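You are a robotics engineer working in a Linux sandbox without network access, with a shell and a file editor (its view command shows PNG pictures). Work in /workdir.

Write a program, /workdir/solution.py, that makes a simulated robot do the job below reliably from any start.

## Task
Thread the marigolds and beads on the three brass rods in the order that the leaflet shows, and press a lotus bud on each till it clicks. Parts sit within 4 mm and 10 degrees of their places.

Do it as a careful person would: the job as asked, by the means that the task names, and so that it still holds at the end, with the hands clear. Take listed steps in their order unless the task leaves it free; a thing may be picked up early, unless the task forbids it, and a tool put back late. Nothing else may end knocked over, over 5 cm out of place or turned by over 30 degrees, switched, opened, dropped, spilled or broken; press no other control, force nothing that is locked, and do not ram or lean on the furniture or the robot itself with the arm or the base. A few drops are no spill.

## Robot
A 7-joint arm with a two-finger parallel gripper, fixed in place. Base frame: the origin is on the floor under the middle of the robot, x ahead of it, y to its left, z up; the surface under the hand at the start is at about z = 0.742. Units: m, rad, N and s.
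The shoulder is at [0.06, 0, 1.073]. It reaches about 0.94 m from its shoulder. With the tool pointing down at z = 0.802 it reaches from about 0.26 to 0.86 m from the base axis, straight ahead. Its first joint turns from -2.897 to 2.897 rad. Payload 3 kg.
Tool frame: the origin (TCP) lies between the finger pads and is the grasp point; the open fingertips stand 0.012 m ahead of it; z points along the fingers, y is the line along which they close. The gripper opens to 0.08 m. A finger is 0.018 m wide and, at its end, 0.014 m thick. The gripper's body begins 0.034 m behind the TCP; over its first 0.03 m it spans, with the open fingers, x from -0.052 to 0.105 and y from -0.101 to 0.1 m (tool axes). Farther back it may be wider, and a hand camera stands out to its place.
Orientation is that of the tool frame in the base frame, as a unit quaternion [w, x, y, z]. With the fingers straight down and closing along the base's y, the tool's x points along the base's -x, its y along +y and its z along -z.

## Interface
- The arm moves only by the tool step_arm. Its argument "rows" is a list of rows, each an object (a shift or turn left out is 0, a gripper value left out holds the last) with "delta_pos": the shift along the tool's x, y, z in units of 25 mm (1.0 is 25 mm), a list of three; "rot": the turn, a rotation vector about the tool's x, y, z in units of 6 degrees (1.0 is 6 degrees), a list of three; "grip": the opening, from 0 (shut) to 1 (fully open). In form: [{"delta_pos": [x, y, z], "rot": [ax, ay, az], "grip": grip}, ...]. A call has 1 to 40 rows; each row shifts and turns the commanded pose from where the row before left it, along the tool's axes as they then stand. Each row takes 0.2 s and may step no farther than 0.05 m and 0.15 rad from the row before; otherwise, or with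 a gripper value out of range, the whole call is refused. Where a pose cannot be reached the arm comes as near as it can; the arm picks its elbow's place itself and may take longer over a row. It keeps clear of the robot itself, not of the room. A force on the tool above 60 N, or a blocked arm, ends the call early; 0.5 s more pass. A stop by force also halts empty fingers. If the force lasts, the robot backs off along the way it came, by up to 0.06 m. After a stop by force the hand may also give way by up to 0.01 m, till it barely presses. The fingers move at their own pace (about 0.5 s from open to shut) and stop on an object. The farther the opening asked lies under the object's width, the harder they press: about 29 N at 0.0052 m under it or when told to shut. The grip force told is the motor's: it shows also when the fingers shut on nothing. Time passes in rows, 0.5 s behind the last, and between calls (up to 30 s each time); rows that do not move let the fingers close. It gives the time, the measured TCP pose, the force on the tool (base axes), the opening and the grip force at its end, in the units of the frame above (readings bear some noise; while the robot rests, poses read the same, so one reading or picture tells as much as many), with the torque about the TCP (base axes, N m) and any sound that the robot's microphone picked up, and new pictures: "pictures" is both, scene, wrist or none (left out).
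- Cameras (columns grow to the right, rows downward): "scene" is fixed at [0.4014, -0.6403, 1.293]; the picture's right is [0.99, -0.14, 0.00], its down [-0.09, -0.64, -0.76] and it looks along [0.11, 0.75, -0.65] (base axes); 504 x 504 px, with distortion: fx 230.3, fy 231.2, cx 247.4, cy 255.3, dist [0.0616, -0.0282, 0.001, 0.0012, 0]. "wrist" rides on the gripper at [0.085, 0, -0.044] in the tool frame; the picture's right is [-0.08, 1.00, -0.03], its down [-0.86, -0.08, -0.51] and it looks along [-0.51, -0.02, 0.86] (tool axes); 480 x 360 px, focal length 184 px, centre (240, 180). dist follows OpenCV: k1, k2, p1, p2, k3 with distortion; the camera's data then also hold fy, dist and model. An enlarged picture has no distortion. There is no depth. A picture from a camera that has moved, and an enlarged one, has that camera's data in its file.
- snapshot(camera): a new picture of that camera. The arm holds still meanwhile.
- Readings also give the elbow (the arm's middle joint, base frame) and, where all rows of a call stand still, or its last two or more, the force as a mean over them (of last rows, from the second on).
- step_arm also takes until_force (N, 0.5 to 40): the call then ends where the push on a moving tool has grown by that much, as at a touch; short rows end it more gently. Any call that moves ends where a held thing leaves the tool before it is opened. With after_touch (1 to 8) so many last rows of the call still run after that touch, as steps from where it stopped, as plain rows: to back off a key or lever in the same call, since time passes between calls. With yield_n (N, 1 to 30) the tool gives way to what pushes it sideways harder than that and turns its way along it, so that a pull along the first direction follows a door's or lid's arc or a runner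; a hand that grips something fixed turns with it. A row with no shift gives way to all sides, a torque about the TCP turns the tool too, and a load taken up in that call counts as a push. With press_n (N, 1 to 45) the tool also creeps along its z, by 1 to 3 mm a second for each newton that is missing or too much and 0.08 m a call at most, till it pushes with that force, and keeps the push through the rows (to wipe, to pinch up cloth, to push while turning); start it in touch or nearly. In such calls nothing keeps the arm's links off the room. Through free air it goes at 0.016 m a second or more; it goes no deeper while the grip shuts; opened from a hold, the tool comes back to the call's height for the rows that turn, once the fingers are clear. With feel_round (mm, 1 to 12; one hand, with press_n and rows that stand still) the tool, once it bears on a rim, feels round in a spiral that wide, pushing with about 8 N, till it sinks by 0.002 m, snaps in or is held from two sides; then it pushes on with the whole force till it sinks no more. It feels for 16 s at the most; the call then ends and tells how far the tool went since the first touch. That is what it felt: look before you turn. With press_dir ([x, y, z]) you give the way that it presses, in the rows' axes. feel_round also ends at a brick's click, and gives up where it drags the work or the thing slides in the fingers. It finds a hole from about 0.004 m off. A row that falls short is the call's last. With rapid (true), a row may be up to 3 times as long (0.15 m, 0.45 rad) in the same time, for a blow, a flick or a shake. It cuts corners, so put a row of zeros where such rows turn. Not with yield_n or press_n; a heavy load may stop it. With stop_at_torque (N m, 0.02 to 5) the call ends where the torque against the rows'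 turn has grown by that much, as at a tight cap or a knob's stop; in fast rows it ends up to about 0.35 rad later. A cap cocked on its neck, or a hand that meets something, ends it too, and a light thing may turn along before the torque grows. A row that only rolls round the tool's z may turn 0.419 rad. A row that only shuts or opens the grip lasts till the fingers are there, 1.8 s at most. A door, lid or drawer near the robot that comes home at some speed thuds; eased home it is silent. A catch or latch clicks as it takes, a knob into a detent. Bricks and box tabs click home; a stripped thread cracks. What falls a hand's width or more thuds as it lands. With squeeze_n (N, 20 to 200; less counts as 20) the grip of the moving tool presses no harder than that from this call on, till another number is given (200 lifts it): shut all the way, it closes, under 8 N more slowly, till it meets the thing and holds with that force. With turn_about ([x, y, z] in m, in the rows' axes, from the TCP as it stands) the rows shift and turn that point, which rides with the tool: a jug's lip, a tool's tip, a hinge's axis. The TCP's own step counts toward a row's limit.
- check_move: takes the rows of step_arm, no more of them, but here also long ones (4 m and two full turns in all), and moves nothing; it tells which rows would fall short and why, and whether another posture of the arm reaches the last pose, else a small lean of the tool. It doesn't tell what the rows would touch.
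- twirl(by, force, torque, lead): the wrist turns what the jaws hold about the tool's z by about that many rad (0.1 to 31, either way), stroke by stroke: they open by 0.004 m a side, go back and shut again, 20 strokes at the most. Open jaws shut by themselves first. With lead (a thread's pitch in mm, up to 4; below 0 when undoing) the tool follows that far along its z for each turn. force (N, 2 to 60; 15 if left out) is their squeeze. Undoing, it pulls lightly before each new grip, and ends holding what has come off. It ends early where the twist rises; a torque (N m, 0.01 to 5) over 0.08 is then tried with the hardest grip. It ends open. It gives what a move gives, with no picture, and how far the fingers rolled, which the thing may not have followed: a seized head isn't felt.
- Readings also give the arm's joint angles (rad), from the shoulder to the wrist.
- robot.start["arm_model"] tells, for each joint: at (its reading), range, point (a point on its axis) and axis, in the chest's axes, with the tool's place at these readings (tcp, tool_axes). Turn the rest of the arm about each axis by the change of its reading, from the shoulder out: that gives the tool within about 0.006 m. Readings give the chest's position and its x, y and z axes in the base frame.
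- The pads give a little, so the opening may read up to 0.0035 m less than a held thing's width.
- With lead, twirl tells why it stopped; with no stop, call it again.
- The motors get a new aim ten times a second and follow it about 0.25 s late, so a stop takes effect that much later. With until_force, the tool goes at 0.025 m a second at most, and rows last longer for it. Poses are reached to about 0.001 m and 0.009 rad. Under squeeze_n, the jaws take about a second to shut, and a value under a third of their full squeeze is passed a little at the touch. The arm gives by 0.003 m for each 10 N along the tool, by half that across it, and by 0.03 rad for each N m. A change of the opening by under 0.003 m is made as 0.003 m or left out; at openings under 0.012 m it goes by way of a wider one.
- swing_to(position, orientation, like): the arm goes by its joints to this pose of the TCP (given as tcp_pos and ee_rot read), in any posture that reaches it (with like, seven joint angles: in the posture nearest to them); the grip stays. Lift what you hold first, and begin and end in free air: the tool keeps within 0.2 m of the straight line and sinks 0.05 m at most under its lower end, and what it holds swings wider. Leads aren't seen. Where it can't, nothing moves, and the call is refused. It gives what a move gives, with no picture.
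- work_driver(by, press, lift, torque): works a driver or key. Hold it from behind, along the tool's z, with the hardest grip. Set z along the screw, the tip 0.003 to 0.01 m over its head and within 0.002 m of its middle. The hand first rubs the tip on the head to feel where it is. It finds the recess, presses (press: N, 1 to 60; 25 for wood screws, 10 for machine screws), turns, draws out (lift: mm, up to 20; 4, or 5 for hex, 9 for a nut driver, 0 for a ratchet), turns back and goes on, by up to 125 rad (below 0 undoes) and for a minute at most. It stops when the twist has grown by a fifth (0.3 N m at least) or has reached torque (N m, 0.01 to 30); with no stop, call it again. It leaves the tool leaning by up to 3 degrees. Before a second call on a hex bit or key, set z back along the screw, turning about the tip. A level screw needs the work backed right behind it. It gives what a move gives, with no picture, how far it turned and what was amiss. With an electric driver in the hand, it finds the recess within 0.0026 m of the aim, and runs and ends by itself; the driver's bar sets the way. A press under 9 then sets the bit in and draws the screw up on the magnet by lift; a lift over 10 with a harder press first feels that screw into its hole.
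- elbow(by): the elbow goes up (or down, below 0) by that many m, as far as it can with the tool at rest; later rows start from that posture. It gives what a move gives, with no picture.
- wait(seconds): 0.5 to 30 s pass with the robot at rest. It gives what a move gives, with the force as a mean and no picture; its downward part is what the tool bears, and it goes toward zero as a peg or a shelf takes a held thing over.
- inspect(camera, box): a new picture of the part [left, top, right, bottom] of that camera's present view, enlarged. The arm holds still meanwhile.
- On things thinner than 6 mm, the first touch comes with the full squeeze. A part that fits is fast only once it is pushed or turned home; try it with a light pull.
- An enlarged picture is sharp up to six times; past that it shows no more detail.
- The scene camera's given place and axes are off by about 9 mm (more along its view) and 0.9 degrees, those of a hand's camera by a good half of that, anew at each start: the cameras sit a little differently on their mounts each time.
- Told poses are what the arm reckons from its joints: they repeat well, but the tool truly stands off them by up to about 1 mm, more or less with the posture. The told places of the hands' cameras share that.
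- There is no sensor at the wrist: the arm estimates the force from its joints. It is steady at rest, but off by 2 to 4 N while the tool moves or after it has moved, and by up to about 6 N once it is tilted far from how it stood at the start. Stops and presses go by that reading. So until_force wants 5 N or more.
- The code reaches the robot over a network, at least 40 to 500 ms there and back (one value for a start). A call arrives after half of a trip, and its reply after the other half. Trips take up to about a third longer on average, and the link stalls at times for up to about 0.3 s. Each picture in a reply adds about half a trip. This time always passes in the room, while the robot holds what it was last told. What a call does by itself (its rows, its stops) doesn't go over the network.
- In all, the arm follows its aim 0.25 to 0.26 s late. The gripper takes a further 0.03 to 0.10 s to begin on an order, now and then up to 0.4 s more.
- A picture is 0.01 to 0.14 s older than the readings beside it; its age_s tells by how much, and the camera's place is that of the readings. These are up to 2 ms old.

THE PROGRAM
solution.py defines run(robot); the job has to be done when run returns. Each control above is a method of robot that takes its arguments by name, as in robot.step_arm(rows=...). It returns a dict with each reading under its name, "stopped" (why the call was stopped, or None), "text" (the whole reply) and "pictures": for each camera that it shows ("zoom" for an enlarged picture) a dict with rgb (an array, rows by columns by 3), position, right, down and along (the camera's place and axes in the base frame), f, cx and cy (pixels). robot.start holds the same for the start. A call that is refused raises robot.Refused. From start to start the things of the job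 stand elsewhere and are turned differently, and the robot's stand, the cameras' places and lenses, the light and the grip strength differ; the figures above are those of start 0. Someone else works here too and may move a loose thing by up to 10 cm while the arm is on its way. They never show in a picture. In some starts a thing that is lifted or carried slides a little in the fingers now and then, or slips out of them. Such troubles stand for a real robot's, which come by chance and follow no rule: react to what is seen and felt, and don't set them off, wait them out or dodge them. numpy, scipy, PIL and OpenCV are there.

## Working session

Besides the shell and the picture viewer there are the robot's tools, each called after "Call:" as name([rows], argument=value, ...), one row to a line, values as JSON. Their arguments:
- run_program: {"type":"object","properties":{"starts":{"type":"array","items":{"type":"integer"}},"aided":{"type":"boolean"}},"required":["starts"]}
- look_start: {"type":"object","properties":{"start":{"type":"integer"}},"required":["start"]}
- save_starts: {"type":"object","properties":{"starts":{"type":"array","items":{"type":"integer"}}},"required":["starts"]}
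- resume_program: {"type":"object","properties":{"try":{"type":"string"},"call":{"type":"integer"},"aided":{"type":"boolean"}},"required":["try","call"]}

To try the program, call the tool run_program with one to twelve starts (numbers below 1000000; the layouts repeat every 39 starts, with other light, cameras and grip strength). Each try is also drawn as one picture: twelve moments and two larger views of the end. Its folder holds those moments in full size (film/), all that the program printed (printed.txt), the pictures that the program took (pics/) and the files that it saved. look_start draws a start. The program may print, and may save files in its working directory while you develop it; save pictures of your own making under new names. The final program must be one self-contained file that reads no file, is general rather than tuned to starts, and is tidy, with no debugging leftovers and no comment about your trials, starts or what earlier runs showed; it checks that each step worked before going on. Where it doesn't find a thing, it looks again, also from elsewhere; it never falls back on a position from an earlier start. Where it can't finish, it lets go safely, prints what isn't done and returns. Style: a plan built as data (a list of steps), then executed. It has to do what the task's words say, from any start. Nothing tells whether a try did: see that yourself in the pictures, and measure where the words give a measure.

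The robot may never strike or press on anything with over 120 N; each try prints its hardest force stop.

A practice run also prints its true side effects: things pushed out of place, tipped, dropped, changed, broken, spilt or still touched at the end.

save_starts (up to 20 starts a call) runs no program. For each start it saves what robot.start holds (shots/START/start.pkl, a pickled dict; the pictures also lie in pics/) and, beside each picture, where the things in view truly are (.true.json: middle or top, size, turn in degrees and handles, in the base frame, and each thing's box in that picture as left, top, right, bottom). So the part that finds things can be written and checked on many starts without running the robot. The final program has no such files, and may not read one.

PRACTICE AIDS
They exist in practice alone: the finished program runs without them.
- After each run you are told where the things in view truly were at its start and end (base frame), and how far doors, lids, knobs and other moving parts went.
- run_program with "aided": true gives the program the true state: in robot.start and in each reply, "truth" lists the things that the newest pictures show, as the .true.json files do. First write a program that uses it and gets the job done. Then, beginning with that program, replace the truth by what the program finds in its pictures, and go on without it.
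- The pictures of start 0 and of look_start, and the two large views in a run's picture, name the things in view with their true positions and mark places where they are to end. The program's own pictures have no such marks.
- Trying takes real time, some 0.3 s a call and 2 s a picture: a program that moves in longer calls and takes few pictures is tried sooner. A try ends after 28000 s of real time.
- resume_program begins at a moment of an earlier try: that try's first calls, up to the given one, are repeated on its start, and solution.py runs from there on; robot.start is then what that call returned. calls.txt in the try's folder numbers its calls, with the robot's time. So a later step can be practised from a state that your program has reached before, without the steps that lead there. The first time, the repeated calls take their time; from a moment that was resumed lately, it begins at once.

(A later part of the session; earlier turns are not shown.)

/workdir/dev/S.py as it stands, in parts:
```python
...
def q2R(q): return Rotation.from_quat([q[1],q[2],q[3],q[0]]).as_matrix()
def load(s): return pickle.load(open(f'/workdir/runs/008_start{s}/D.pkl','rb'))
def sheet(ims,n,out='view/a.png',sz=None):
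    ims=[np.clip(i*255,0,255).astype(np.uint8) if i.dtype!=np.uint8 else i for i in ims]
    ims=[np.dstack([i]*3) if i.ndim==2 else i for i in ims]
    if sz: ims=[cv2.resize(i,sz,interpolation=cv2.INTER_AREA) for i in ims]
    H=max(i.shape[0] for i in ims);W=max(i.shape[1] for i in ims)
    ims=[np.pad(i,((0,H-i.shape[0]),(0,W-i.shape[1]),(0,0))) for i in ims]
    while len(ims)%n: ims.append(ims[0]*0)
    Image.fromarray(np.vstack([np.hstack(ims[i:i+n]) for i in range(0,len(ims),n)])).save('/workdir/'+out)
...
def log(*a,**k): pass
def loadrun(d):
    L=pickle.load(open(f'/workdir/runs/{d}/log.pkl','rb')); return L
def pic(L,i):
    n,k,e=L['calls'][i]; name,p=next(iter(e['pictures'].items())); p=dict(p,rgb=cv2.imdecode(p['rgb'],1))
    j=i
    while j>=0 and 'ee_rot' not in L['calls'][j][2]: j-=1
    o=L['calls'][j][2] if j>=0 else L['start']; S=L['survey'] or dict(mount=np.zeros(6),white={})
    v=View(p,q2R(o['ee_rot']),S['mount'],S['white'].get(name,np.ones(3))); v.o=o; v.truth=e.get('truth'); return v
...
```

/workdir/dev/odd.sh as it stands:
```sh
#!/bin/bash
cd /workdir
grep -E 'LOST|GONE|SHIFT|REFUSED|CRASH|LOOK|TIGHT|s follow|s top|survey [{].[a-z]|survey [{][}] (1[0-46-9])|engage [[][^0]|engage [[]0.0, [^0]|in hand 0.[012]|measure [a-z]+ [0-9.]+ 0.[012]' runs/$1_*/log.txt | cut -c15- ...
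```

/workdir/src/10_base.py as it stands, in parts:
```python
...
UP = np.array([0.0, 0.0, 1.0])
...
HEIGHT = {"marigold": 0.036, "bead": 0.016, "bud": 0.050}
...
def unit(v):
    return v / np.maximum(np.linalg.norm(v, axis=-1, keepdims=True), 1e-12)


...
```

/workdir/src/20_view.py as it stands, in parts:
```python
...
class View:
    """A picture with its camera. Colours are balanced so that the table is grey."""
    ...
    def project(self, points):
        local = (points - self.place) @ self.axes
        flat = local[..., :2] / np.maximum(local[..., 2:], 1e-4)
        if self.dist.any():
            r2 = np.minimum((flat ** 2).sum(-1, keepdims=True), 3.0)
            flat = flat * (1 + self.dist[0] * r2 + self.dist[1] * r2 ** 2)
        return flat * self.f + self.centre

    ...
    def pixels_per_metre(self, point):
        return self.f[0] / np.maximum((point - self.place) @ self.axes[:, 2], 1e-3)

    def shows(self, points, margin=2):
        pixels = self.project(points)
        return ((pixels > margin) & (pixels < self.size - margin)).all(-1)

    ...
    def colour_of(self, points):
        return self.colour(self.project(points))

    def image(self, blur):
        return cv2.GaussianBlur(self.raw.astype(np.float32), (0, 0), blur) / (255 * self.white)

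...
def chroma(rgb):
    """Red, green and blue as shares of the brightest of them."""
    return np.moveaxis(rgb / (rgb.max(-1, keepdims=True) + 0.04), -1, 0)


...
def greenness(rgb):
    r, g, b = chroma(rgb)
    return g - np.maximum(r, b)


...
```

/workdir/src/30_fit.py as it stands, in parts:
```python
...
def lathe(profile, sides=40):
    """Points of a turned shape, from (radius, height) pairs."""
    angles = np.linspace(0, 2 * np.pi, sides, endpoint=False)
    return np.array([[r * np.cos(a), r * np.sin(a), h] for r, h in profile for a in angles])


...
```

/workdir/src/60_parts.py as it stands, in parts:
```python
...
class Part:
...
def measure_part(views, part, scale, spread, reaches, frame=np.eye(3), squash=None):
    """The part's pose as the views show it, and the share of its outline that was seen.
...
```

View /workdir/view/a.png

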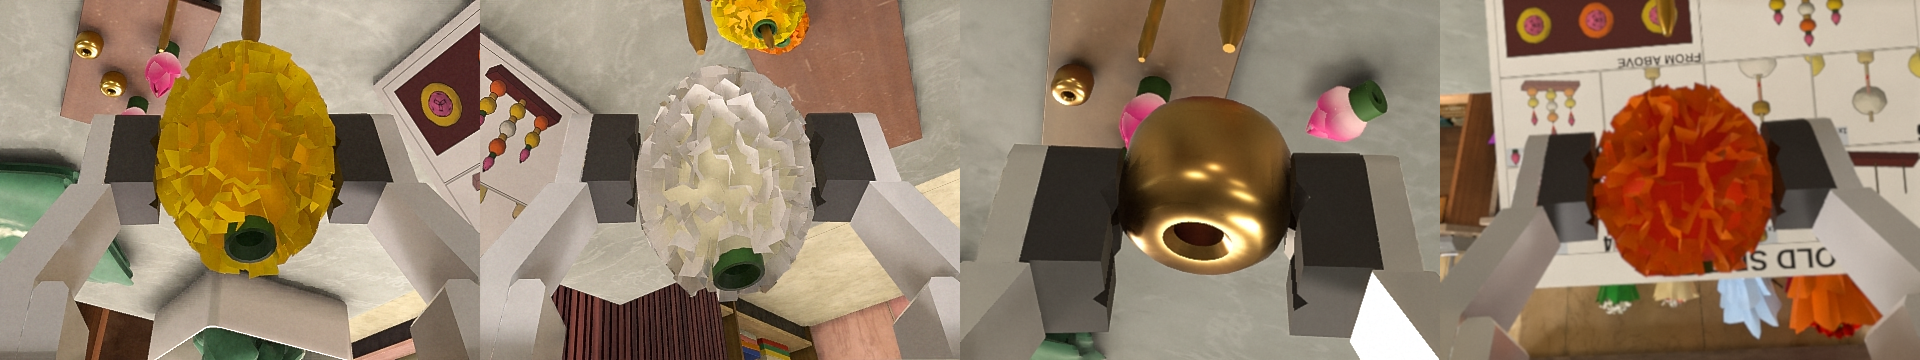

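```bash
cd /workdir/dev; cat > sk3.py <<'E'
from S import *
import re,os
C=[]
for f in sorted(glob.glob('/workdir/runs/02[03]*/log.txt'))+sorted(glob.glob('/workdir/runs/019_start7[367]/log.txt'))+glob.glob('/workdir/runs/018_start50/log.txt'):
    d=f.split('/')[3]; L=loadrun(d); cur=None
    for l in open(f):
        if 'STEP' in l: st=eval(l.split('STEP')[1]); kind=st[1] if st[0]=='thread' else 'bud'
        if ' lifted ' in l:
            c,a=[np.array(eval(x)) for x in re.findall(r'\[[^\]]*\]',l)]; call=int(l.split()[0])
            cur=dict(d=d,call=call,kind=kind,c=c/1000,a=a,e=[],scale=L['survey']['plinth'][4],took=q2R(L['calls'][call-1][2]['ee_rot']))
        if ' in hand ' in l and 'v' not in cur:
            v=pic(L,int(l.split()[0])-1); cur['v']=v.__dict__; cur['v']['o']={k:v.o[k] for k in('tcp_pos','ee_rot','grip_width')}; cur['v']['raw']=cv2.imencode('.png',v.raw)[1]; C.append(cur)
        if ' engage ' in l: a=[eval(x) for x in re.findall(r'\[[^\]]*\]',l)]; cur['e'].append((tuple(a[0]),round(a[1][2])))
pickle.dump(C,open('inhand2.pkl','wb')); print(len(C))
E
python sk3.py; cat > sk4.py <<'E'
from S import *
C=pickle.load(open('inhand2.pkl','rb')); out=[]
for c in C:
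    v=View.__new__(View); v.__dict__=c['v']; v.raw=cv2.imdecode(v.raw,1)
    P=np.array(v.o['tcp_pos']); A=q2R(v.o['ee_rot']); part=Part(c['kind'],P+A@c['c'],A@c['a']); scale=c['scale']
    sliding=A[:,2]-A@(UP@c['took']); ahead=unit(np.cross(A[:,1],sliding)); frame=np.c_[ahead,A[:,1],np.cross(ahead,A[:,1])]
    squash=min(v.o['grip_width']/(scale*.049),1) if part.shape=='marigold' else 1
    r=[]
    for sp in ([.001,.0007,.004,.01,.01,.01],[.002,.0007,.005,.07,.07,.07]):
        p,seen=measure_part([v],part,scale,sp,(.008,.003,.0012),frame,squash)
        d=(p.centre-scale*HEIGHT[p.shape]/2*p.axis)-(part.centre-scale*HEIGHT[p.shape]/2*part.axis)
        r.append((seen,1000*d@np.c_[np.cross(A[:,1],UP),A[:,1],UP]))
    out.append((c['d'],c['call'],c['kind'],r,c['e']))
    if r[0][0]<.4 or len(c['e'])>1 or r[1][0]>r[0][0]+.15: print(c['d'],c['call'],c['kind'],'%.2f'%r[0][0],r[0][1].round(1),'%.2f'%r[1][0],r[1][1].round(1),c['e'][-1],len(c['e']))
E
OMP_NUM_THREADS=1 python sk4.py
```

```text
386
020_start100 173 yellow 0.43 [ 0.4 -0.1 -1.3] 0.59 [-1.3  0.5 -1.2] ((0.0, 0.0), -41) 1
020_start100 299 white 0.31 [0.1 0.3 2.4] 0.26 [-0.1  0.1  3.2] ((0.0, 0.0), -38) 1
020_start102 85 orange 0.40 [ 0.1 -0.1  1. ] 0.49 [-1.4  0.4  0.2] ((0.0, 0.0), -39) 1
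020_start102 135 orange 0.31 [-0.2  0.3  0.2] 0.38 [-1.8 -1.1  0.8] ((0.0, 0.0), -40) 1
020_start102 235 yellow 0.30 [-0.2  0.9 -0.7] 0.57 [-3.2  0.5 -0.1] ((0.0, 0.0), -40) 1
020_start102 362 orange 0.41 [-0.6  0.5  1.1] 0.24 [ 0.4 -0.9 -0.4] ((-2.4, 0.0), -39) 3
020_start104 78 orange 0.54 [-0.1 -0.3 -0.8] 0.77 [-3.1 -0.6 -0.2] ((0.0, 0.0), -37) 1
020_start104 363 orange 0.28 [ 0.5  0.2 -2.7] 0.32 [-1.1  1.8 -1.8] ((0.0, 0.0), -38) 1
020_start105 75 orange 0.32 [-0.1 -0.4 -0.7] 0.28 [-1.7  0.4 -0.4] ((0.0, 0.0), -39) 1
020_start105 125 orange 0.56 [ 0.1  0.  -0.4] 0.72 [-2.4  0.  -0.1] ((0.0, 0.0), -39) 1
020_start105 225 yellow 0.30 [-0.1  0.  -0.8] 0.30 [-1.3  0.  -0.6] ((0.0, 0.0), -39) 1
020_start106 286 yellow 0.29 [-0.4  0.1  2.4] 0.27 [-1.   0.2  2.2] ((0.0, 0.0), -39) 1
020_start108 68 orange 0.41 [-0.1 -0.1 -0.9] 0.65 [-2.9  0.5 -0.5] ((0.0, 0.0), -40) 1
020_start108 118 orange 0.48 [ 0.1 -0.1 -1. ] 0.65 [-2.5 -0.  -0.8] ((0.0, 0.0), -39) 1
020_start108 218 yellow 0.45 [ 0.  -0.2 -0.4] 0.72 [-3.  -0.1 -0.1] ((0.0, 0.0), -39) 1
020_start108 420 bud 0.49 [ 0.2 -0.2  0.6] 0.54 [ 2.3 -0.1  1.3] ((0.0, 0.0), -9) 2
020_start115 122 orange 0.39 [ 0.1 -0.  -0.4] 0.48 [-1.1 -0.1 -0.2] ((0.0, 0.0), -40) 1
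020_start117 294 yellow 0.42 [ 0.   0.5 -1.5] 0.71 [-2.7  0.1 -1.2] ((0.0, 0.0), -40) 1
023_start118 215 yellow 0.55 [-0.  -0.1  0.6] 0.78 [-2.9  0.3 -0.2] ((0.0, 0.0), -39) 1
023_start119 123 orange 0.40 [ 0.1 -0.3  0.6] 0.60 [-3.3  1.  -0.4] ((0.0, 0.0), -40) 1
023_start119 173 yellow 0.41 [ 0.2 -0.7 -0.6] 0.57 [-1.2 -0.1 -0.5] ((0.0, 0.0), -40) 1
023_start121 123 orange 0.25 [-0.1 -0.6  0.4] 0.24 [-0.1  0.4  0.8] ((0.0, 0.0), -41) 1
023_start121 434 bud 0.71 [0.3 0.6 0.6] 0.88 [0.6 1.  1.2] ((0.0, 0.0), -10) 1
023_start122 270 yellow 0.52 [ 0.1  0.6 -0.6] 0.69 [-2.8  0.5 -0.2] ((0.0, 0.0), -37) 1
023_start123 195 yellow 0.30 [-0.4  0.8 -3.6] 0.31 [-0.9 -0.5 -3.2] ((0.0, 2.4), -27) 4
023_start124 118 orange 0.34 [-0.2 -0.3  2. ] 0.39 [-0.6 -0.1  0.6] ((0.0, 0.0), -39) 1
023_start124 270 yellow 0.56 [ 0.2  0.2 -0.6] 0.72 [-1.1  0.2 -0.5] ((0.0, 0.0), -40) 1
023_start124 429 bud 0.62 [1.3 0.9 0.9] 0.68 [0.4 1.  0.8] ((0.0, 2.4), -8) 5
019_start73 271 yellow 0.56 [ 0.2  0.2 -0.5] 0.55 [-1.4  0.4 -0.4] ((0.0, 2.4), -37) 4
019_start76 70 orange 0.65 [ 0.2 -0.1 -0.4] 0.69 [-1.8  0.2 -0.2] ((2.4, 0.0), -38) 2
019_start76 125 orange 0.35 [ 0.  -0.1 -0.9] 0.23 [-0.8 -0.5 -0.5] ((0.0, 0.0), -39) 1
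019_start76 175 yellow 0.59 [0.2 0.4 0. ] 0.55 [-1.1  0.2  0.1] ((-4.8, 0.0), -1) 8
019_start77 304 white 0.53 [ 0.3 -0.2  0. ] 0.83 [-1.5 -0.1  0. ] ((0.0, 0.0), -38) 1
019_start77 431 bud 0.62 [-0.3 -0.   0.4] 0.71 [-0.5 -0.5  1.4] ((2.4, 0.0), -7) 2
018_start50 197 yellow 0.41 [-0.3  0.3 -3.7] 0.62 [-0.8  0.  -4.1] ((0.0, 0.0), -44) 1
018_start50 297 yellow 0.71 [-1.5 -0.2 -2.3] 0.78 [-2.6 -0.1 -1.5] ((2.4, 0.0), -40) 2
```

Call:
run_program(starts=[120,130,131,132,133,134,135,136,137,138,149,150])

```text
start 120: the program ran to its end; ended at 593 s after 465 calls; force stops 0; side effects: none; picture: runs/024_start120/film.png
truly, at the start (base frame, m): spire plinth middle [0.521, -0.019, 0.849], turned -95.0 degrees; silk marigold middle [0.56, 0.241, 0.776], turned 71.0 degrees; gilt bead middle [0.681, -0.14, 0.757], turned -125.0 degrees; silk marigold middle [0.65, 0.029, 0.767], turned -31.0 degrees; gilt bead middle [0.426, -0.143, 0.757], turned 173.0 degrees; silk marigold middle [0.545, 0.165, 0.776], turned -13.0 degrees; gilt bead middle [0.486, -0.324, 0.764], turned 140.0 degrees; silk marigold middle [0.458, 0.183, 0.776], turned -45.0 degrees; gilt bead middle [0.503, -0.236, 0.764], turned -16.0 degrees; silk marigold middle [0.492, 0.367, 0.776], turned -131.0 degrees; silk marigold middle [0.469, 0.299, 0.776], turned 103.0 degrees; gilt bead middle [0.591, -0.216, 0.764], turned 133.0 degrees; silk marigold middle [0.673, 0.164, 0.767], turned -135.0 degrees; lotus bud middle [0.541, -0.278, 0.782], turned 153.0 degrees; lotus bud middle [0.574, -0.315, 0.782], turned 142.0 degrees; lotus bud middle [0.36, -0.134, 0.763], turned -50.0 degrees
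truly, at the end (base frame, m): spire plinth middle [0.521, -0.019, 0.849], turned -95.0 degrees; silk marigold middle [0.52, -0.02, 0.916], turned 72.0 degrees; silk marigold middle [0.528, 0.073, 0.845], turned -1.0 degrees; silk marigold middle [0.513, -0.112, 0.845], turned 109.0 degrees; silk marigold middle [0.521, -0.02, 0.861], turned -88.0 degrees; silk marigold middle [0.528, 0.073, 0.79], turned -165.0 degrees; silk marigold middle [0.513, -0.112, 0.79], turned 84.0 degrees; silk marigold middle [0.521, -0.019, 0.807], turned -99.0 degrees; lotus bud middle [0.528, 0.073, 0.891], turned 73.0 degrees; lotus bud middle [0.513, -0.111, 0.891], turned 149.0 degrees; lotus bud middle [0.521, -0.019, 0.963], turned -52.0 degrees; marigold spire leaflet middle [0.84, 0.008, 0.881], turned -90.0 degrees; bead board middle [0.532, -0.295, 0.752], turned -107.0 degrees
All three rods are threaded and capped.

start 130: the program ran to its end; ended at 563 s after 498 calls; force stops 0; side effects: none; picture: runs/024_start130/film.png
truly, at the start (base frame, m): spire plinth middle [0.521, -0.123, 0.843], turned -87.0 degrees; silk marigold middle [0.53, 0.182, 0.77], turned -94.0 degrees; gilt bead middle [0.575, -0.299, 0.752], turned -45.0 degrees; silk marigold middle [0.339, 0.229, 0.762], turned 140.0 degrees; gilt bead middle [0.306, -0.49, 0.752], turned -23.0 degrees; silk marigold middle [0.52, 0.085, 0.77], turned 137.0 degrees; gilt bead middle [0.447, -0.441, 0.76], turned -16.0 degrees; silk marigold middle [0.612, 0.173, 0.77], turned -11.0 degrees; gilt bead middle [0.435, -0.396, 0.76], turned -63.0 degrees; silk marigold middle [0.414, 0.352, 0.762], turned -32.0 degrees; silk marigold middle [0.616, 0.067, 0.77], turned 155.0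 degrees; gilt bead middle [0.344, -0.222, 0.752], turned -32.0 degrees; silk marigold middle [0.64, 0.239, 0.77], turned -75.0 degrees; lotus bud middle [0.484, -0.37, 0.778], turned -96.0 degrees; lotus bud middle [0.514, -0.412, 0.778], turned 109.0 degrees; lotus bud middle [0.316, -0.371, 0.758], turned 109.0 degrees
truly, at the end (base frame, m): spire plinth middle [0.52, -0.123, 0.843], turned -88.0 degrees; silk marigold middle [0.524, -0.215, 0.785], turned 78.0 degrees; silk marigold middle [0.516, -0.031, 0.84], turned 147.0 degrees; silk marigold middle [0.525, -0.215, 0.84], turned -113.0 degrees; silk marigold middle [0.52, -0.124, 0.856], turned -14.0 degrees; silk marigold middle [0.516, -0.03, 0.785], turned -140.0 degrees; silk marigold middle [0.521, -0.123, 0.911], turned 107.0 degrees; silk marigold middle [0.52, -0.123, 0.802], turned -80.0 degrees; lotus bud middle [0.524, -0.215, 0.886], turned -83.0 degrees; lotus bud middle [0.516, -0.031, 0.886], turned -149.0 degrees; lotus bud middle [0.52, -0.123, 0.957], turned 52.0 degrees; marigold spire leaflet middle [0.772, -0.172, 0.876], turned -81.0 degrees; bead board middle [0.472, -0.393, 0.747], turned -84.0 degrees
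All three rods are threaded and capped.

start 131: the program ran to its end; ended at 723 s after 495 calls; force stops 0; side effects: none; picture: runs/024_start131/film.png
truly, at the start (base frame, m): spire plinth middle [0.63, 0.314, 0.842], turned -67.0 degrees; silk marigold middle [0.405, 0.53, 0.771], turned 65.0 degrees; silk marigold middle [0.612, 0.552, 0.764], turned -136.0 degrees; silk marigold middle [0.491, 0.455, 0.771], turned 168.0 degrees; gilt bead middle [0.813, 0.087, 0.762], turned -119.0 degrees; silk marigold middle [0.471, 0.567, 0.771], turned -40.0 degrees; gilt bead middle [0.774, 0.138, 0.762], turned -135.0 degrees; silk marigold middle [0.399, 0.251, 0.764], turned -79.0 degrees; silk marigold middle [0.56, 0.514, 0.771], turned 126.0 degrees; gilt bead middle [0.7, 0.356, 0.754], turned 115.0 degrees; silk marigold middle [0.244, 0.494, 0.764], turned -34.0 degrees; lotus bud middle [0.813, 0.157, 0.779], turned -105.0 degrees; lotus bud middle [0.86, 0.121, 0.779], turned -87.0 degrees; lotus bud middle [0.805, 0.3, 0.76], turned 120.0 degrees; marigold board middle [0.425, 0.567, 0.749], turned -43.0 degrees
truly, at the end (base frame, m): spire plinth middle [0.63, 0.314, 0.842], turned -66.0 degrees; silk marigold middle [0.665, 0.233, 0.786], turned -138.0 degrees; silk marigold middle [0.666, 0.233, 0.838], turned -85.0 degrees; silk marigold middle [0.595, 0.395, 0.838], turned 118.0 degrees; silk marigold middle [0.63, 0.314, 0.854], turned -65.0 degrees; silk marigold middle [0.594, 0.396, 0.786], turned -36.0 degrees; silk marigold middle [0.629, 0.314, 0.906], turned 128.0 degrees; silk marigold middle [0.631, 0.313, 0.802], turned 46.0 degrees; lotus bud middle [0.594, 0.395, 0.882], turned -116.0 degrees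; lotus bud middle [0.666, 0.233, 0.882], turned -37.0 degrees; lotus bud middle [0.63, 0.314, 0.951], turned 103.0 degrees; marigold spire leaflet middle [0.849, 0.534, 0.878], turned -47.0 degrees; bead board middle [0.814, 0.106, 0.75], turned -54.0 degrees
All three rods are threaded and capped.

start 132: the program ran to its end; ended at 562 s after 445 calls; force stops 0; side effects: none; picture: runs/024_start132/film.png
truly, at the start (base frame, m): spire plinth middle [0.56, -0.094, 0.833], turned -88.0 degrees; silk marigold middle [0.657, 0.343, 0.766], turned -49.0 degrees; gilt bead middle [0.65, -0.212, 0.749], turned -59.0 degrees; silk marigold middle [0.547, 0.42, 0.759], turned -170.0 degrees; gilt bead middle [0.432, -0.425, 0.749], turned 179.0 degrees; silk marigold middle [0.623, 0.193, 0.766], turned -129.0 degrees; gilt bead middle [0.567, -0.362, 0.757], turned -8.0 degrees; silk marigold middle [0.534, 0.101, 0.766], turned 145.0 degrees; gilt bead middle [0.54, -0.324, 0.757], turned -106.0 degrees; silk marigold middle [0.564, 0.174, 0.766], turned 24.0 degrees; silk marigold middle [0.643, 0.069, 0.766], turned 67.0 degrees; gilt bead middle [0.706, -0.334, 0.749], turned 115.0 degrees; silk marigold middle [0.456, 0.302, 0.759], turned -149.0 degrees; lotus bud middle [0.612, -0.294, 0.773], turned -25.0 degrees; lotus bud middle [0.626, -0.366, 0.773], turned 170.0 degrees; lotus bud middle [0.743, -0.522, 0.755], turned 10.0 degrees
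truly, at the end (base frame, m): spire plinth middle [0.56, -0.093, 0.833], turned -88.0 degrees; silk marigold middle [0.556, -0.009, 0.78], turned 111.0 degrees; silk marigold middle [0.56, -0.094, 0.795], turned -155.0 degrees; silk marigold middle [0.559, -0.093, 0.845], turned 145.0 degrees; silk marigold middle [0.56, -0.094, 0.895], turned 24.0 degrees; silk marigold middle [0.556, -0.009, 0.83], turned -179.0 degrees; lotus bud middle [0.556, -0.009, 0.872], turned -86.0 degrees; lotus bud middle [0.56, -0.093, 0.937], turned -55.0 degrees; marigold spire leaflet middle [0.886, -0.1, 0.874], turned -80.0 degrees; bead board middle [0.591, -0.357, 0.745], turned -79.0 degrees
All three rods are threaded and capped.

start 133: the program ran to its end; ended at 543 s after 459 calls; force stops 0; side effects: none; picture: runs/024_start133/film.png
truly, at the start (base frame, m): spire plinth middle [0.54, -0.124, 0.824], turned -97.0 degrees; silk marigold middle [0.612, 0.078, 0.76], turned 48.0 degrees; gilt bead middle [0.373, -0.419, 0.743], turned -83.0 degrees; silk marigold middle [0.41, 0.352, 0.752], turned -31.0 degrees; gilt bead middle [0.543, -0.279, 0.752], turned -123.0 degrees; silk marigold middle [0.527, 0.106, 0.76], turned 160.0 degrees; gilt bead middle [0.506, -0.397, 0.752], turned -33.0 degrees; silk marigold middle [0.566, 0.162, 0.76], turned -133.0 degrees; gilt bead middle [0.501, -0.325, 0.752], turned 11.0 degrees; silk marigold middle [0.516, 0.427, 0.752], turned -177.0 degrees; silk marigold middle [0.637, 0.132, 0.76], turned 103.0 degrees; gilt bead middle [0.608, -0.565, 0.743], turned -138.0 degrees; silk marigold middle [0.783, 0.221, 0.752], turned 14.0 degrees; lotus bud middle [0.549, -0.354, 0.768], turned -54.0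 degrees; lotus bud middle [0.546, -0.402, 0.768], turned -107.0 degrees; lotus bud middle [0.597, -0.465, 0.758], turned 169.0 degrees
truly, at the end (base frame, m): spire plinth middle [0.54, -0.124, 0.824], turned -97.0 degrees; silk marigold middle [0.612, 0.078, 0.76], turned 48.0 degrees; silk marigold middle [0.54, -0.125, 0.788], turned 34.0 degrees; gilt bead middle [0.543, -0.279, 0.752], turned -123.0 degrees; silk marigold middle [0.53, -0.205, 0.821], turned -16.0 degrees; gilt bead middle [0.54, -0.124, 0.812], turned 80.0 degrees; silk marigold middle [0.566, 0.163, 0.76], turned -133.0 degrees; silk marigold middle [0.551, -0.042, 0.773], turned -132.0 degrees; silk marigold middle [0.53, -0.205, 0.773], turned -19.0 degrees; silk marigold middle [0.55, -0.044, 0.821], turned -100.0 degrees; lotus bud middle [0.549, -0.354, 0.768], turned -54.0 degrees; lotus bud middle [0.546, -0.402, 0.768], turned -107.0 degrees; lotus bud middle [0.597, -0.461, 0.757], turned 94.0 degrees; marigold board middle [0.625, 0.205, 0.74], turned -111.0 degrees
The spires are not finished: no white part could be picked up. Steps not done: [('thread', 'white', 1), ('thread', 'bead', 1), ('thread', 'orange', 1), ('cap', 0), ('cap', 2), ('cap', 1)]

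start 134: the program ran to its end; ended at 810 s after 689 calls; force stops 0; side effects: none; picture: runs/024_start134/film.png
truly, at the start (base frame, m): spire plinth middle [0.512, 0.337, 0.831], turned -53.0 degrees; silk marigold middle [0.396, 0.522, 0.762], turned 128.0 degrees; gilt bead middle [0.633, 0.391, 0.744], turned 38.0 degrees; silk marigold middle [0.228, 0.782, 0.754], turned 118.0 degrees; gilt bead middle [0.589, 0.094, 0.744], turned -84.0 degrees; silk marigold middle [0.347, 0.587, 0.762], turned 168.0 degrees; gilt bead middle [0.684, 0.119, 0.752], turned -57.0 degrees; silk marigold middle [0.386, 0.454, 0.762], turned 113.0 degrees; gilt bead middle [0.667, 0.2, 0.752], turned -136.0 degrees; silk marigold middle [0.044, 0.597, 0.754], turned -77.0 degrees; silk marigold middle [0.315, 0.531, 0.762], turned 107.0 degrees; gilt bead middle [0.712, 0.375, 0.744], turned -119.0 degrees; silk marigold middle [0.437, 0.646, 0.754], turned 39.0 degrees; lotus bud middle [0.727, 0.208, 0.768], turned 5.0 degrees; lotus bud middle [0.751, 0.132, 0.768], turned -69.0 degrees; lotus bud middle [0.902, 0.157, 0.751], turned 166.0 degrees
truly, at the end (base frame, m): spire plinth middle [0.515, 0.338, 0.831], turned -53.0 degrees; silk marigold middle [0.514, 0.338, 0.894], turned 121.0 degrees; silk marigold middle [0.568, 0.268, 0.827], turned -174.0 degrees; silk marigold middle [0.514, 0.339, 0.791], turned 147.0 degrees; silk marigold middle [0.515, 0.339, 0.843], turned 102.0 degrees; silk marigold middle [0.464, 0.408, 0.776], turned -91.0 degrees; silk marigold middle [0.566, 0.268, 0.776], turned -167.0 degrees; silk marigold middle [0.462, 0.407, 0.827], turned -12.0 degrees; lotus bud middle [0.567, 0.268, 0.871],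 turned 144.0 degrees; lotus bud middle [0.463, 0.408, 0.871], turned 161.0 degrees; lotus bud middle [0.963, 0.117, 0.751], turned -118.0 degrees; bead board middle [0.71, 0.161, 0.74], turned -60.0 degrees
The spires are not finished: no bud part could be picked up. Steps not done: [('cap', 1)]

start 135: the program ran to its end; ended at 688 s after 506 calls; force stops 0; side effects: none; picture: runs/024_start135/film.png
truly, at the start (base frame, m): spire plinth middle [0.436, 0.379, 0.844], turned -47.0 degrees; silk marigold middle [0.307, 0.508, 0.77], turned 74.0 degrees; gilt bead middle [0.57, -0.004, 0.751], turned 49.0 degrees; silk marigold middle [0.29, 0.743, 0.762], turned -140.0 degrees; gilt bead middle [0.688, 0.343, 0.751], turned 63.0 degrees; silk marigold middle [0.365, 0.581, 0.77], turned -54.0 degrees; gilt bead middle [0.602, 0.127, 0.759], turned 158.0 degrees; silk marigold middle [0.291, 0.639, 0.77], turned 82.0 degrees; gilt bead middle [0.554, 0.137, 0.759], turned -169.0 degrees; silk marigold middle [0.452, 0.515, 0.762], turned 6.0 degrees; silk marigold middle [0.24, 0.59, 0.77], turned 147.0 degrees; gilt bead middle [0.629, 0.313, 0.751], turned 144.0 degrees; silk marigold middle [0.008, 0.682, 0.762], turned 173.0 degrees; lotus bud middle [0.614, 0.209, 0.777], turned 97.0 degrees; lotus bud middle [0.651, 0.147, 0.777], turned 143.0 degrees; lotus bud middle [0.634, -0.039, 0.758], turned -37.0 degrees
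truly, at the end (base frame, m): spire plinth middle [0.436, 0.378, 0.844], turned -47.0 degrees; silk marigold middle [0.435, 0.379, 0.912], turned 109.0 degrees; silk marigold middle [0.372, 0.447, 0.84], turned -178.0 degrees; silk marigold middle [0.499, 0.311, 0.84], turned -88.0 degrees; silk marigold middle [0.436, 0.377, 0.857], turned 132.0 degrees; silk marigold middle [0.5, 0.309, 0.785], turned -105.0 degrees; silk marigold middle [0.436, 0.379, 0.802], turned -114.0 degrees; lotus bud middle [0.5, 0.311, 0.887], turned 110.0 degrees; lotus bud middle [0.372, 0.446, 0.887], turned -83.0 degrees; lotus bud middle [0.436, 0.378, 0.959], turned -11.0 degrees; marigold spire leaflet middle [0.714, 0.557, 0.876], turned -59.0 degrees; bead board middle [0.615, 0.155, 0.747], turned -34.0 degrees
All three rods are threaded and capped.

start 136: the program ran to its end; ended at 609 s after 442 calls; force stops 0; side effects: none; picture: runs/024_start136/film.png
truly, at the start (base frame, m): spire plinth middle [0.672, 0.097, 0.82], turned -54.0 degrees; silk marigold middle [0.639, 0.294, 0.756], turned 124.0 degrees; gilt bead middle [0.793, -0.316, 0.739], turned 62.0 degrees; silk marigold middle [0.568, 0.548, 0.756], turned -53.0 degrees; gilt bead middle [0.888, -0.147, 0.739], turned 106.0 degrees; silk marigold middle [0.587, 0.366, 0.756], turned 13.0 degrees; gilt bead middle [0.708, -0.188, 0.747], turned 37.0 degrees; silk marigold middle [0.662, 0.402, 0.756], turned -7.0 degrees; gilt bead middle [0.695, -0.147, 0.747], turned 37.0 degrees; silk marigold middle [0.46, 0.592, 0.748], turned -154.0 degrees; silk marigold middle [0.704, 0.361, 0.756], turned 161.0 degrees; gilt bead middle [0.835, 0.012, 0.739], turned -38.0 degrees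; silk marigold middle [0.775, 0.148, 0.748], turned -104.0 degrees; lotus bud middle [0.775, -0.115, 0.763], turned 151.0 degrees; lotus bud middle [0.78, -0.186, 0.763], turned -105.0 degrees; lotus bud middle [0.575, -0.071, 0.745], turned -114.0 degrees
truly, at the end (base frame, m): spire plinth middle [0.672, 0.097, 0.82], turned -55.0 degrees; silk marigold middle [0.72, 0.029, 0.769], turned 94.0 degrees; silk marigold middle [0.672, 0.098, 0.783], turned -48.0 degrees; silk marigold middle [0.625, 0.165, 0.817], turned -35.0 degrees; silk marigold middle [0.671, 0.097, 0.832], turned -49.0 degrees; silk marigold middle [0.625, 0.164, 0.769], turned -179.0 degrees; silk marigold middle [0.672, 0.098, 0.88], turned 162.0 degrees; silk marigold middle [0.72, 0.03, 0.817], turned 169.0 degrees; lotus bud middle [0.625, 0.164, 0.858], turned 150.0 degrees; lotus bud middle [0.72, 0.03, 0.858], turned 112.0 degrees; lotus bud middle [0.672, 0.097, 0.922], turned -89.0 degrees; marigold spire leaflet middle [0.977, 0.191, 0.864], turned -66.0 degrees; bead board middle [0.749, -0.163, 0.736], turned -64.0 degrees
All three rods are threaded and capped.

start 137: the program ran to its end; ended at 754 s after 464 calls; force stops 0; side effects: none; picture: runs/024_start137/film.png
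truly, at the start (base frame, m): spire plinth middle [0.536, -0.241, 0.834], turned -120.0 degrees; silk marigold middle [0.569, 0.03, 0.766], turned 168.0 degrees; gilt bead middle [0.673, -0.346, 0.748], turned 167.0 degrees; silk marigold middle [0.822, 0.021, 0.758], turned -172.0 degrees; gilt bead middle [0.579, -0.388, 0.748], turned 142.0 degrees; silk marigold middle [0.519, -0.015, 0.766], turned 10.0 degrees; gilt bead middle [0.449, -0.507, 0.756], turned -52.0 degrees; silk marigold middle [0.63, 0.024, 0.766], turned -81.0 degrees; gilt bead middle [0.483, -0.457, 0.756], turned 57.0 degrees; silk marigold middle [0.558, 0.163, 0.758], turned 140.0 degrees; silk marigold middle [0.653, 0.145, 0.766], turned -102.0 degrees; gilt bead middle [0.49, -0.688, 0.748], turned -152.0 degrees; silk marigold middle [0.619, -0.057, 0.766], turned 154.0 degrees; lotus bud middle [0.543, -0.484, 0.773], turned 169.0 degrees; lotus bud middle [0.486, -0.546, 0.773], turned -29.0 degrees; lotus bud middle [0.632, -0.479, 0.754], turned 100.0 degrees
truly, at the end (base frame, m): spire plinth middle [0.535, -0.242, 0.834], turned -119.0 degrees; silk marigold middle [0.534, -0.242, 0.897], turned 171.0 degrees; silk marigold middle [0.536, -0.242, 0.795], turned 170.0 degrees; silk marigold middle [0.492, -0.318, 0.83], turned 9.0 degrees; silk marigold middle [0.535, -0.242, 0.846], turned -48.0 degrees; silk marigold middle [0.492, -0.317, 0.779], turned -138.0 degrees; lotus bud middle [0.493, -0.317, 0.873], turned -127.0 degrees; lotus bud middle [0.577, -0.167, 0.873], turned 92.0 degrees; lotus bud middle [0.535, -0.242, 0.94], turned -99.0 degrees; marigold spire leaflet middle [0.817, -0.297, 0.873], turned -101.0 degrees; bead board middle [0.484, -0.504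, 0.744], turned -107.0 degrees
All three rods are threaded and capped.

start 138: the program ran to its end; ended at 617 s after 444 calls; force stops 0; side effects: none; picture: runs/024_start138/film.png
truly, at the start (base frame, m): spire plinth middle [0.606, 0.088, 0.829], turned -63.0 degrees; silk marigold middle [0.602, 0.296, 0.762], turned -15.0 degrees; gilt bead middle [0.604, -0.114, 0.752], turned -45.0 degrees; silk marigold middle [0.755, 0.545, 0.754], turned 61.0 degrees; gilt bead middle [0.857, -0.257, 0.744], turned 52.0 degrees; silk marigold middle [0.694, 0.305, 0.762], turned 160.0 degrees; gilt bead middle [0.662, -0.2, 0.752], turned -51.0 degrees; silk marigold middle [0.546, 0.359, 0.762], turned -49.0 degrees; gilt bead middle [0.662, -0.158, 0.752], turned -126.0 degrees; silk marigold middle [0.375, 0.457, 0.754], turned 145.0 degrees; silk marigold middle [0.623, 0.472, 0.762], turned -177.0 degrees; gilt bead middle [0.731, 0.007, 0.744], turned -107.0 degrees; silk marigold middle [0.654, 0.375, 0.762], turned 64.0 degrees; lotus bud middle [0.705, -0.109, 0.769], turned 73.0 degrees; lotus bud middle [0.711, -0.189, 0.769], turned 52.0 degrees; lotus bud middle [0.785, 0.061, 0.751], turned 143.0 degrees
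truly, at the end (base frame, m): spire plinth middle [0.606, 0.082, 0.829], turned -63.0 degrees; silk marigold middle [0.606, 0.081, 0.891], turned -46.0 degrees; gilt bead middle [0.605, 0.082, 0.766], turned -97.0 degrees; silk marigold middle [0.644, 0.006, 0.826], turned 151.0 degrees; gilt bead middle [0.645, 0.006, 0.8], turned -107.0 degrees; silk marigold middle [0.607, 0.082, 0.791], turned 146.0 degrees; gilt bead middle [0.606, 0.082, 0.816], turned -28.0 degrees; silk marigold middle [0.606, 0.082, 0.841], turned -68.0 degrees; gilt bead middle [0.605, 0.081, 0.866], turned -124.0 degrees; silk marigold middle [0.567, 0.157, 0.775], turned 164.0 degrees; silk marigold middle [0.645, 0.006, 0.775], turned -134.0 degrees; gilt bead middle [0.567, 0.159, 0.8], turned -54.0 degrees; silk marigold middle [0.567, 0.158, 0.826], turned 114.0 degrees; lotus bud middle [0.644, 0.006, 0.868], turned 55.0 degrees; lotus bud middle [0.567, 0.158, 0.868], turned -64.0 degrees; lotus bud middle [0.606, 0.082, 0.934], turned -153.0 degrees
All three rods are threaded and capped.

start 149: the program ran to its end; ended at 608 s after 450 calls; force stops 0; side effects: none; picture: runs/024_start149/film.png
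truly, at the start (base frame, m): spire plinth middle [0.59, 0.1, 0.832], turned -73.0 degrees; silk marigold middle [0.469, 0.311, 0.762], turned -51.0 degrees; gilt bead middle [0.76, -0.041, 0.744], turned 153.0 degrees; silk marigold middle [0.656, 0.556, 0.754], turned 48.0 degrees; gilt bead middle [0.746, -0.34, 0.744], turned 12.0 degrees; silk marigold middle [0.477, 0.391, 0.762], turned 174.0 degrees; gilt bead middle [0.608, -0.22, 0.752], turned 8.0 degrees; silk marigold middle [0.548, 0.299, 0.762], turned 180.0 degrees; gilt bead middle [0.618, -0.133, 0.752], turned -121.0 degrees; silk marigold middle [0.487, 0.612, 0.754], turned 141.0 degrees; silk marigold middle [0.548, 0.382, 0.762], turned 36.0 degrees; gilt bead middle [0.633, -0.255, 0.752], turned 64.0 degrees; silk marigold middle [0.705, 0.457, 0.754], turned -2.0 degrees; lotus bud middle [0.689, -0.152, 0.769], turned 107.0 degrees; lotus bud middle [0.666, -0.201, 0.769], turned 129.0 degrees; lotus bud middle [0.851, -0.274, 0.75], turned 21.0 degrees
truly, at the end (base frame, m): spire plinth middle [0.59, 0.1, 0.832], turned -73.0 degrees; silk marigold middle [0.616, 0.015, 0.776], turned 7.0 degrees; silk marigold middle [0.564, 0.185, 0.828], turned -96.0 degrees; silk marigold middle [0.591, 0.101, 0.792], turned 134.0 degrees; silk marigold middle [0.59, 0.1, 0.844], turned -163.0 degrees; silk marigold middle [0.564, 0.184, 0.776], turned 43.0 degrees; silk marigold middle [0.59, 0.1, 0.896], turned 34.0 degrees; silk marigold middle [0.615, 0.017, 0.828], turned 106.0 degrees; lotus bud middle [0.565, 0.185, 0.872], turned 112.0 degrees; lotus bud middle [0.616, 0.016, 0.872], turned -161.0 degrees; lotus bud middle [0.59, 0.1, 0.941], turned 46.0 degrees; marigold spire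 leaflet middle [0.866, 0.197, 0.868], turned -73.0 degrees; bead board middle [0.651, -0.173, 0.74], turned -84.0 degrees
All three rods are threaded and capped.

start 150: the program ran to its end; ended at 580 s after 458 calls; force stops 0; side effects: none; picture: runs/024_start150/film.png
truly, at the start (base frame, m): spire plinth middle [0.537, 0.219, 0.844], turned -60.0 degrees; silk marigold middle [0.385, 0.465, 0.775], turned -50.0 degrees; gilt bead middle [0.709, 0.174, 0.756], turned -171.0 degrees; silk marigold middle [0.267, 0.645, 0.766], turned -43.0 degrees; gilt bead middle [0.501, 0.018, 0.756], turned -121.0 degrees; silk marigold middle [0.393, 0.392, 0.775], turned -32.0 degrees; gilt bead middle [0.666, -0.055, 0.764], turned 152.0 degrees; silk marigold middle [0.445, 0.497, 0.775], turned 81.0 degrees; gilt bead middle [0.667, 0.034, 0.764], turned -73.0 degrees; silk marigold middle [0.515, 0.617, 0.766], turned 120.0 degrees; silk marigold middle [0.457, 0.408, 0.775], turned -23.0 degrees; gilt bead middle [0.732, -0.185, 0.756], turned 111.0 degrees; silk marigold middle [0.655, 0.305, 0.766], turned -72.0 degrees; lotus bud middle [0.729, 0.027, 0.781], turned 20.0 degrees; lotus bud middle [0.717, -0.031, 0.781], turned 48.0 degrees; lotus bud middle [0.808, 0.073, 0.763], turned 36.0 degrees
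truly, at the end (base frame, m): spire plinth middle [0.537, 0.219, 0.844], turned -61.0 degrees; silk marigold middle [0.536, 0.218, 0.908], turned -52.0 degrees; silk marigold middle [0.537, 0.218, 0.804], turned -64.0 degrees; silk marigold middle [0.58, 0.143, 0.84], turned -28.0 degrees; silk marigold middle [0.536, 0.218, 0.856], turned 131.0 degrees; silk marigold middle [0.493, 0.295, 0.788], turned 70.0 degrees; silk marigold middle [0.58, 0.141, 0.788], turned -62.0 degrees; silk marigold middle [0.493, 0.296, 0.84], turned 5.0 degrees; lotus bud middle [0.493, 0.295, 0.884], turned 30.0 degrees; lotus bud middle [0.58, 0.142, 0.884], turned 61.0 degrees; lotus bud middle [0.537, 0.219, 0.952], turned 78.0 degrees; marigold spire leaflet middle [0.838, 0.379, 0.881], turned -68.0 degrees; bead board middle [0.697, -0.014, 0.752], turned -78.0 degrees
All three rods are threaded and capped.
```

```bash
cd /workdir; dev/odd.sh 024 | grep -v "^13[34]" | cut -c1-100; echo; awk '/STEP .*white/{f=1} f' runs/024_start133/log.txt | cut -c1-130 | head -40; echo; awk '/make_room/{f=1} /STEP ..thread/{f=0} f' runs/024_start134/log.txt | cut -c1-150 | head -50
```

```text
120:88 99s measure bead 0.007 0.0 [0.6813, -0.1403, 0.7568] [0.0, 0.0, 1.0]
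120:449 575s engage [2.4, 0.0] [0.6, -0.5, -2.8] 9.0 0.0289 -inf
120:454 580s engage [-2.4, 0.0] [-0.3, 0.0, -4.0] 9.0 0.0289 -inf
120:455 581s engage [-2.4, 0.0] [-0.5, 0.9, -5.9] 9.0 0.0289 0.003
120:460 586s engage [0.0, 2.4] [1.4, 0.3, -9.4] 9.0 0.0289 -inf
130:140 138s follow [0.5232, -0.1234, 0.7459, 0.0375, 1.0431] {0: array([ 0.518, -0.031,  0.874]), 1
130:210 223s survey {} 11
130:280 310s in hand 0.19 [-0.3, 0.3, 3.0] [0.0007, 0.0004, 0.0002]
130:285 313s in hand 0.21 [-0.2, -0.0, 2.7] [0.0009, -0.0004, 0.0003]
130:288 318s engage [2.4, 0.0] [0.7, -0.1, -39.8] 39.9 0.0486 -inf
131:56 57s SHIFT bud [0.8036, 0.3012, 0.7631]
131:78 94s SHIFT bead [0.8832, 0.2701, 0.7566]
131:85 109s measure bead 0.007 0.0 [0.8866, 0.2704, 0.7526] [0.0, 0.0, 1.0]
131:85 109s SHIFT bead [0.7, 0.3561, 0.7566]
132:392 497s measure bud 0.005 0.17 [0.6121, -0.2929, 0.7728] [0.002, -0.0004, 1.0]
135:203 270s LOST bead [0.531, 0.2381, 1.0439]
135:218 285s survey {} 10
135:232 307s LOST bead [0.5979, 0.3362, 1.0516]
135:247 322s survey {} 10
137:414 666s SHIFT bud [0.6317, -0.4783, 0.7544]
138:271 376s REFUSED swing_to it found no way there; nothing moved
149:216 285s measure yellow 0.007 0.0 [0.7052, 0.4571, 0.7533] [0.0, 0.0, 1.0]
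150:95 106s measure bead 0.007 0.0 [0.7336, -0.1817, 0.7584] [-0.0054, -0.0044, 1.0]
150:248 308s GONE
150:404 513s measure bud 0.005 0.29 [0.7157, -0.0303, 0.7828] [0.0005, -0.0012, 1.0]

329 404s STEP ('thread', 'white', 1)
394 472s confirm bead [0.9053, 0.4843, 0.7477] []
394 472s survey {'white': 1} 5
458 541s confirm bead [0.881, 0.4868, 0.7477] []
458 541s survey {'white': 1} 5

65 60s STEP ('make_room',)
65 60s later [0.4, 0.2, 0.3, inf, 1.2, 0.5, 2.4, 1.8, 2.0, 0.2, 0.5, 0.1, 0.5, 0.8, 0.1]
65 60s SHIFT bud [0.9001, 0.1547, 0.7546]
67 66s measure bud 0.005 0.75 [0.9017, 0.1558, 0.7506] [0.9687, -0.248, -0.0128]
67 66s grasp 3.0 [154.0, -29.0] 0.856
71 72s measure bud 0.007 0.0 [0.9017, 0.1558, 0.7506] [0.9687, -0.248, -0.0128]
71 72s SHIFT bud [0.9017, 0.1558, 0.7506]
74 79s GONE
```

```bash
cd /workdir; grep -E "survey|confirm|white|GONE" runs/024_start133/log.txt | grep -v leaflet| cut -c1-130 | head -14; echo; awk '/STEP ..cap., 0/{f=1} f' runs/024_start134/log.txt | grep -E "STEP|survey|confirm|SHIFT|grasp" | cut -c1-130 | head -20; cd dev; python - <<'E'
from S import *
L=loadrun('024_start133'); print([(k,c.round(3).tolist()) for k,c,a in L['survey']['loose'] if k in('white','orange')], L['survey']['white'])
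E
```

```text
41 38s STEP ('survey',)
103 95s survey {'bud': 1, 'white': 1} 13
205 235s confirm bud [0.5973, -0.4634, 0.754] [True]
329 404s STEP ('thread', 'white', 1)
394 472s confirm bead [0.9053, 0.4843, 0.7477] []
394 472s survey {'white': 1} 5
458 541s confirm bead [0.881, 0.4868, 0.7477] []
458 541s survey {'white': 1} 5

375 469s STEP ('cap', 0)
378 473s grasp 2.0 [100.0, 0.0] 0.704
401 503s STEP ('cap', 2)
404 508s grasp 1.6 [0.0, -0.0] 0.699
427 536s STEP ('cap', 1)
427 536s SHIFT bud [0.962, 0.1134, 0.7546]
430 542s grasp inf [148.0, -19.0] 0.912
430 542s SHIFT bud [0.9641, 0.1161, 0.7506]
432 545s grasp inf [147.0, -19.0] 0.911
432 545s SHIFT bud [0.9638, 0.1159, 0.7506]
434 548s grasp inf [148.0, -19.0] 0.911
496 608s survey {'bud': 1} 0
514 625s confirm bud [0.9594, 0.1156, 0.7546] [True]
514 625s survey {} 1
514 625s SHIFT bud [0.9603, 0.1145, 0.7546]
516 632s grasp inf [147.0, -19.0] 0.911
516 632s SHIFT bud [0.9634, 0.1161, 0.7506]
518 636s grasp inf [147.0, -19.0] 0.911
518 636s SHIFT bud [0.9636, 0.1158, 0.7506]
520 639s grasp inf [148.0, -19.0] 0.911
[('orange', [0.514, 0.426, 0.757]), ('orange', [0.641, 0.134, 0.757]), ('orange', [0.615, 0.079, 0.757])] {'wrist': array([1.4056, 0.9812, 0.6132]), 'zoom': array([1.0916, 1.0582, 0.8503])}
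```

```bash
cd /workdir/dev; cat > w133.py <<'E'
from S import *
L=loadrun('024_start133'); P=np.array([.566,.162,.76]); ims=[]; V=[]
for i,(n,k,e) in enumerate(L['calls'][:104]):
    if e['pictures'] and 'scene' not in e['pictures']:
        v=pic(L,i)
        if i<5: ims.append(cv2.resize(v.raw,(320,240),interpolation=cv2.INTER_AREA))
        if n=='inspect' and i>41 and v.shows(P,40): V.append(v)
for v in V[:6]:
    px=v.project(P); r=int(.05*v.pixels_per_metre(P))
    ims.append(cv2.resize(cv2.getRectSubPix(v.raw,(2*r,2*r),tuple(px)),(320,240)))
    ring=v.colour_of(P+lathe([(.012,.012)])); ey=v.colour_of(P+lathe([(.0045,.0165)]))
    print(np.median(chroma(ring),1),'eye green',np.percentile(greenness(cv2.getRectSubPix(v.image(.7).astype(np.float32),(r//2,r//2),tuple(v.project(P+.016*UP)))),[90,97]))
sheet(ims,4)
E
python w133.py
```

```text
[0.8025 0.8271 0.9649] eye green [0.3189 0.4275]
[0.7649 0.7867 0.9665] eye green [0.3196 0.4462]
[0.7601 0.7841 0.9667] eye green [0.2767 0.4376]
[0.8002 0.8237 0.9648] eye green [0.2859 0.4682]
```

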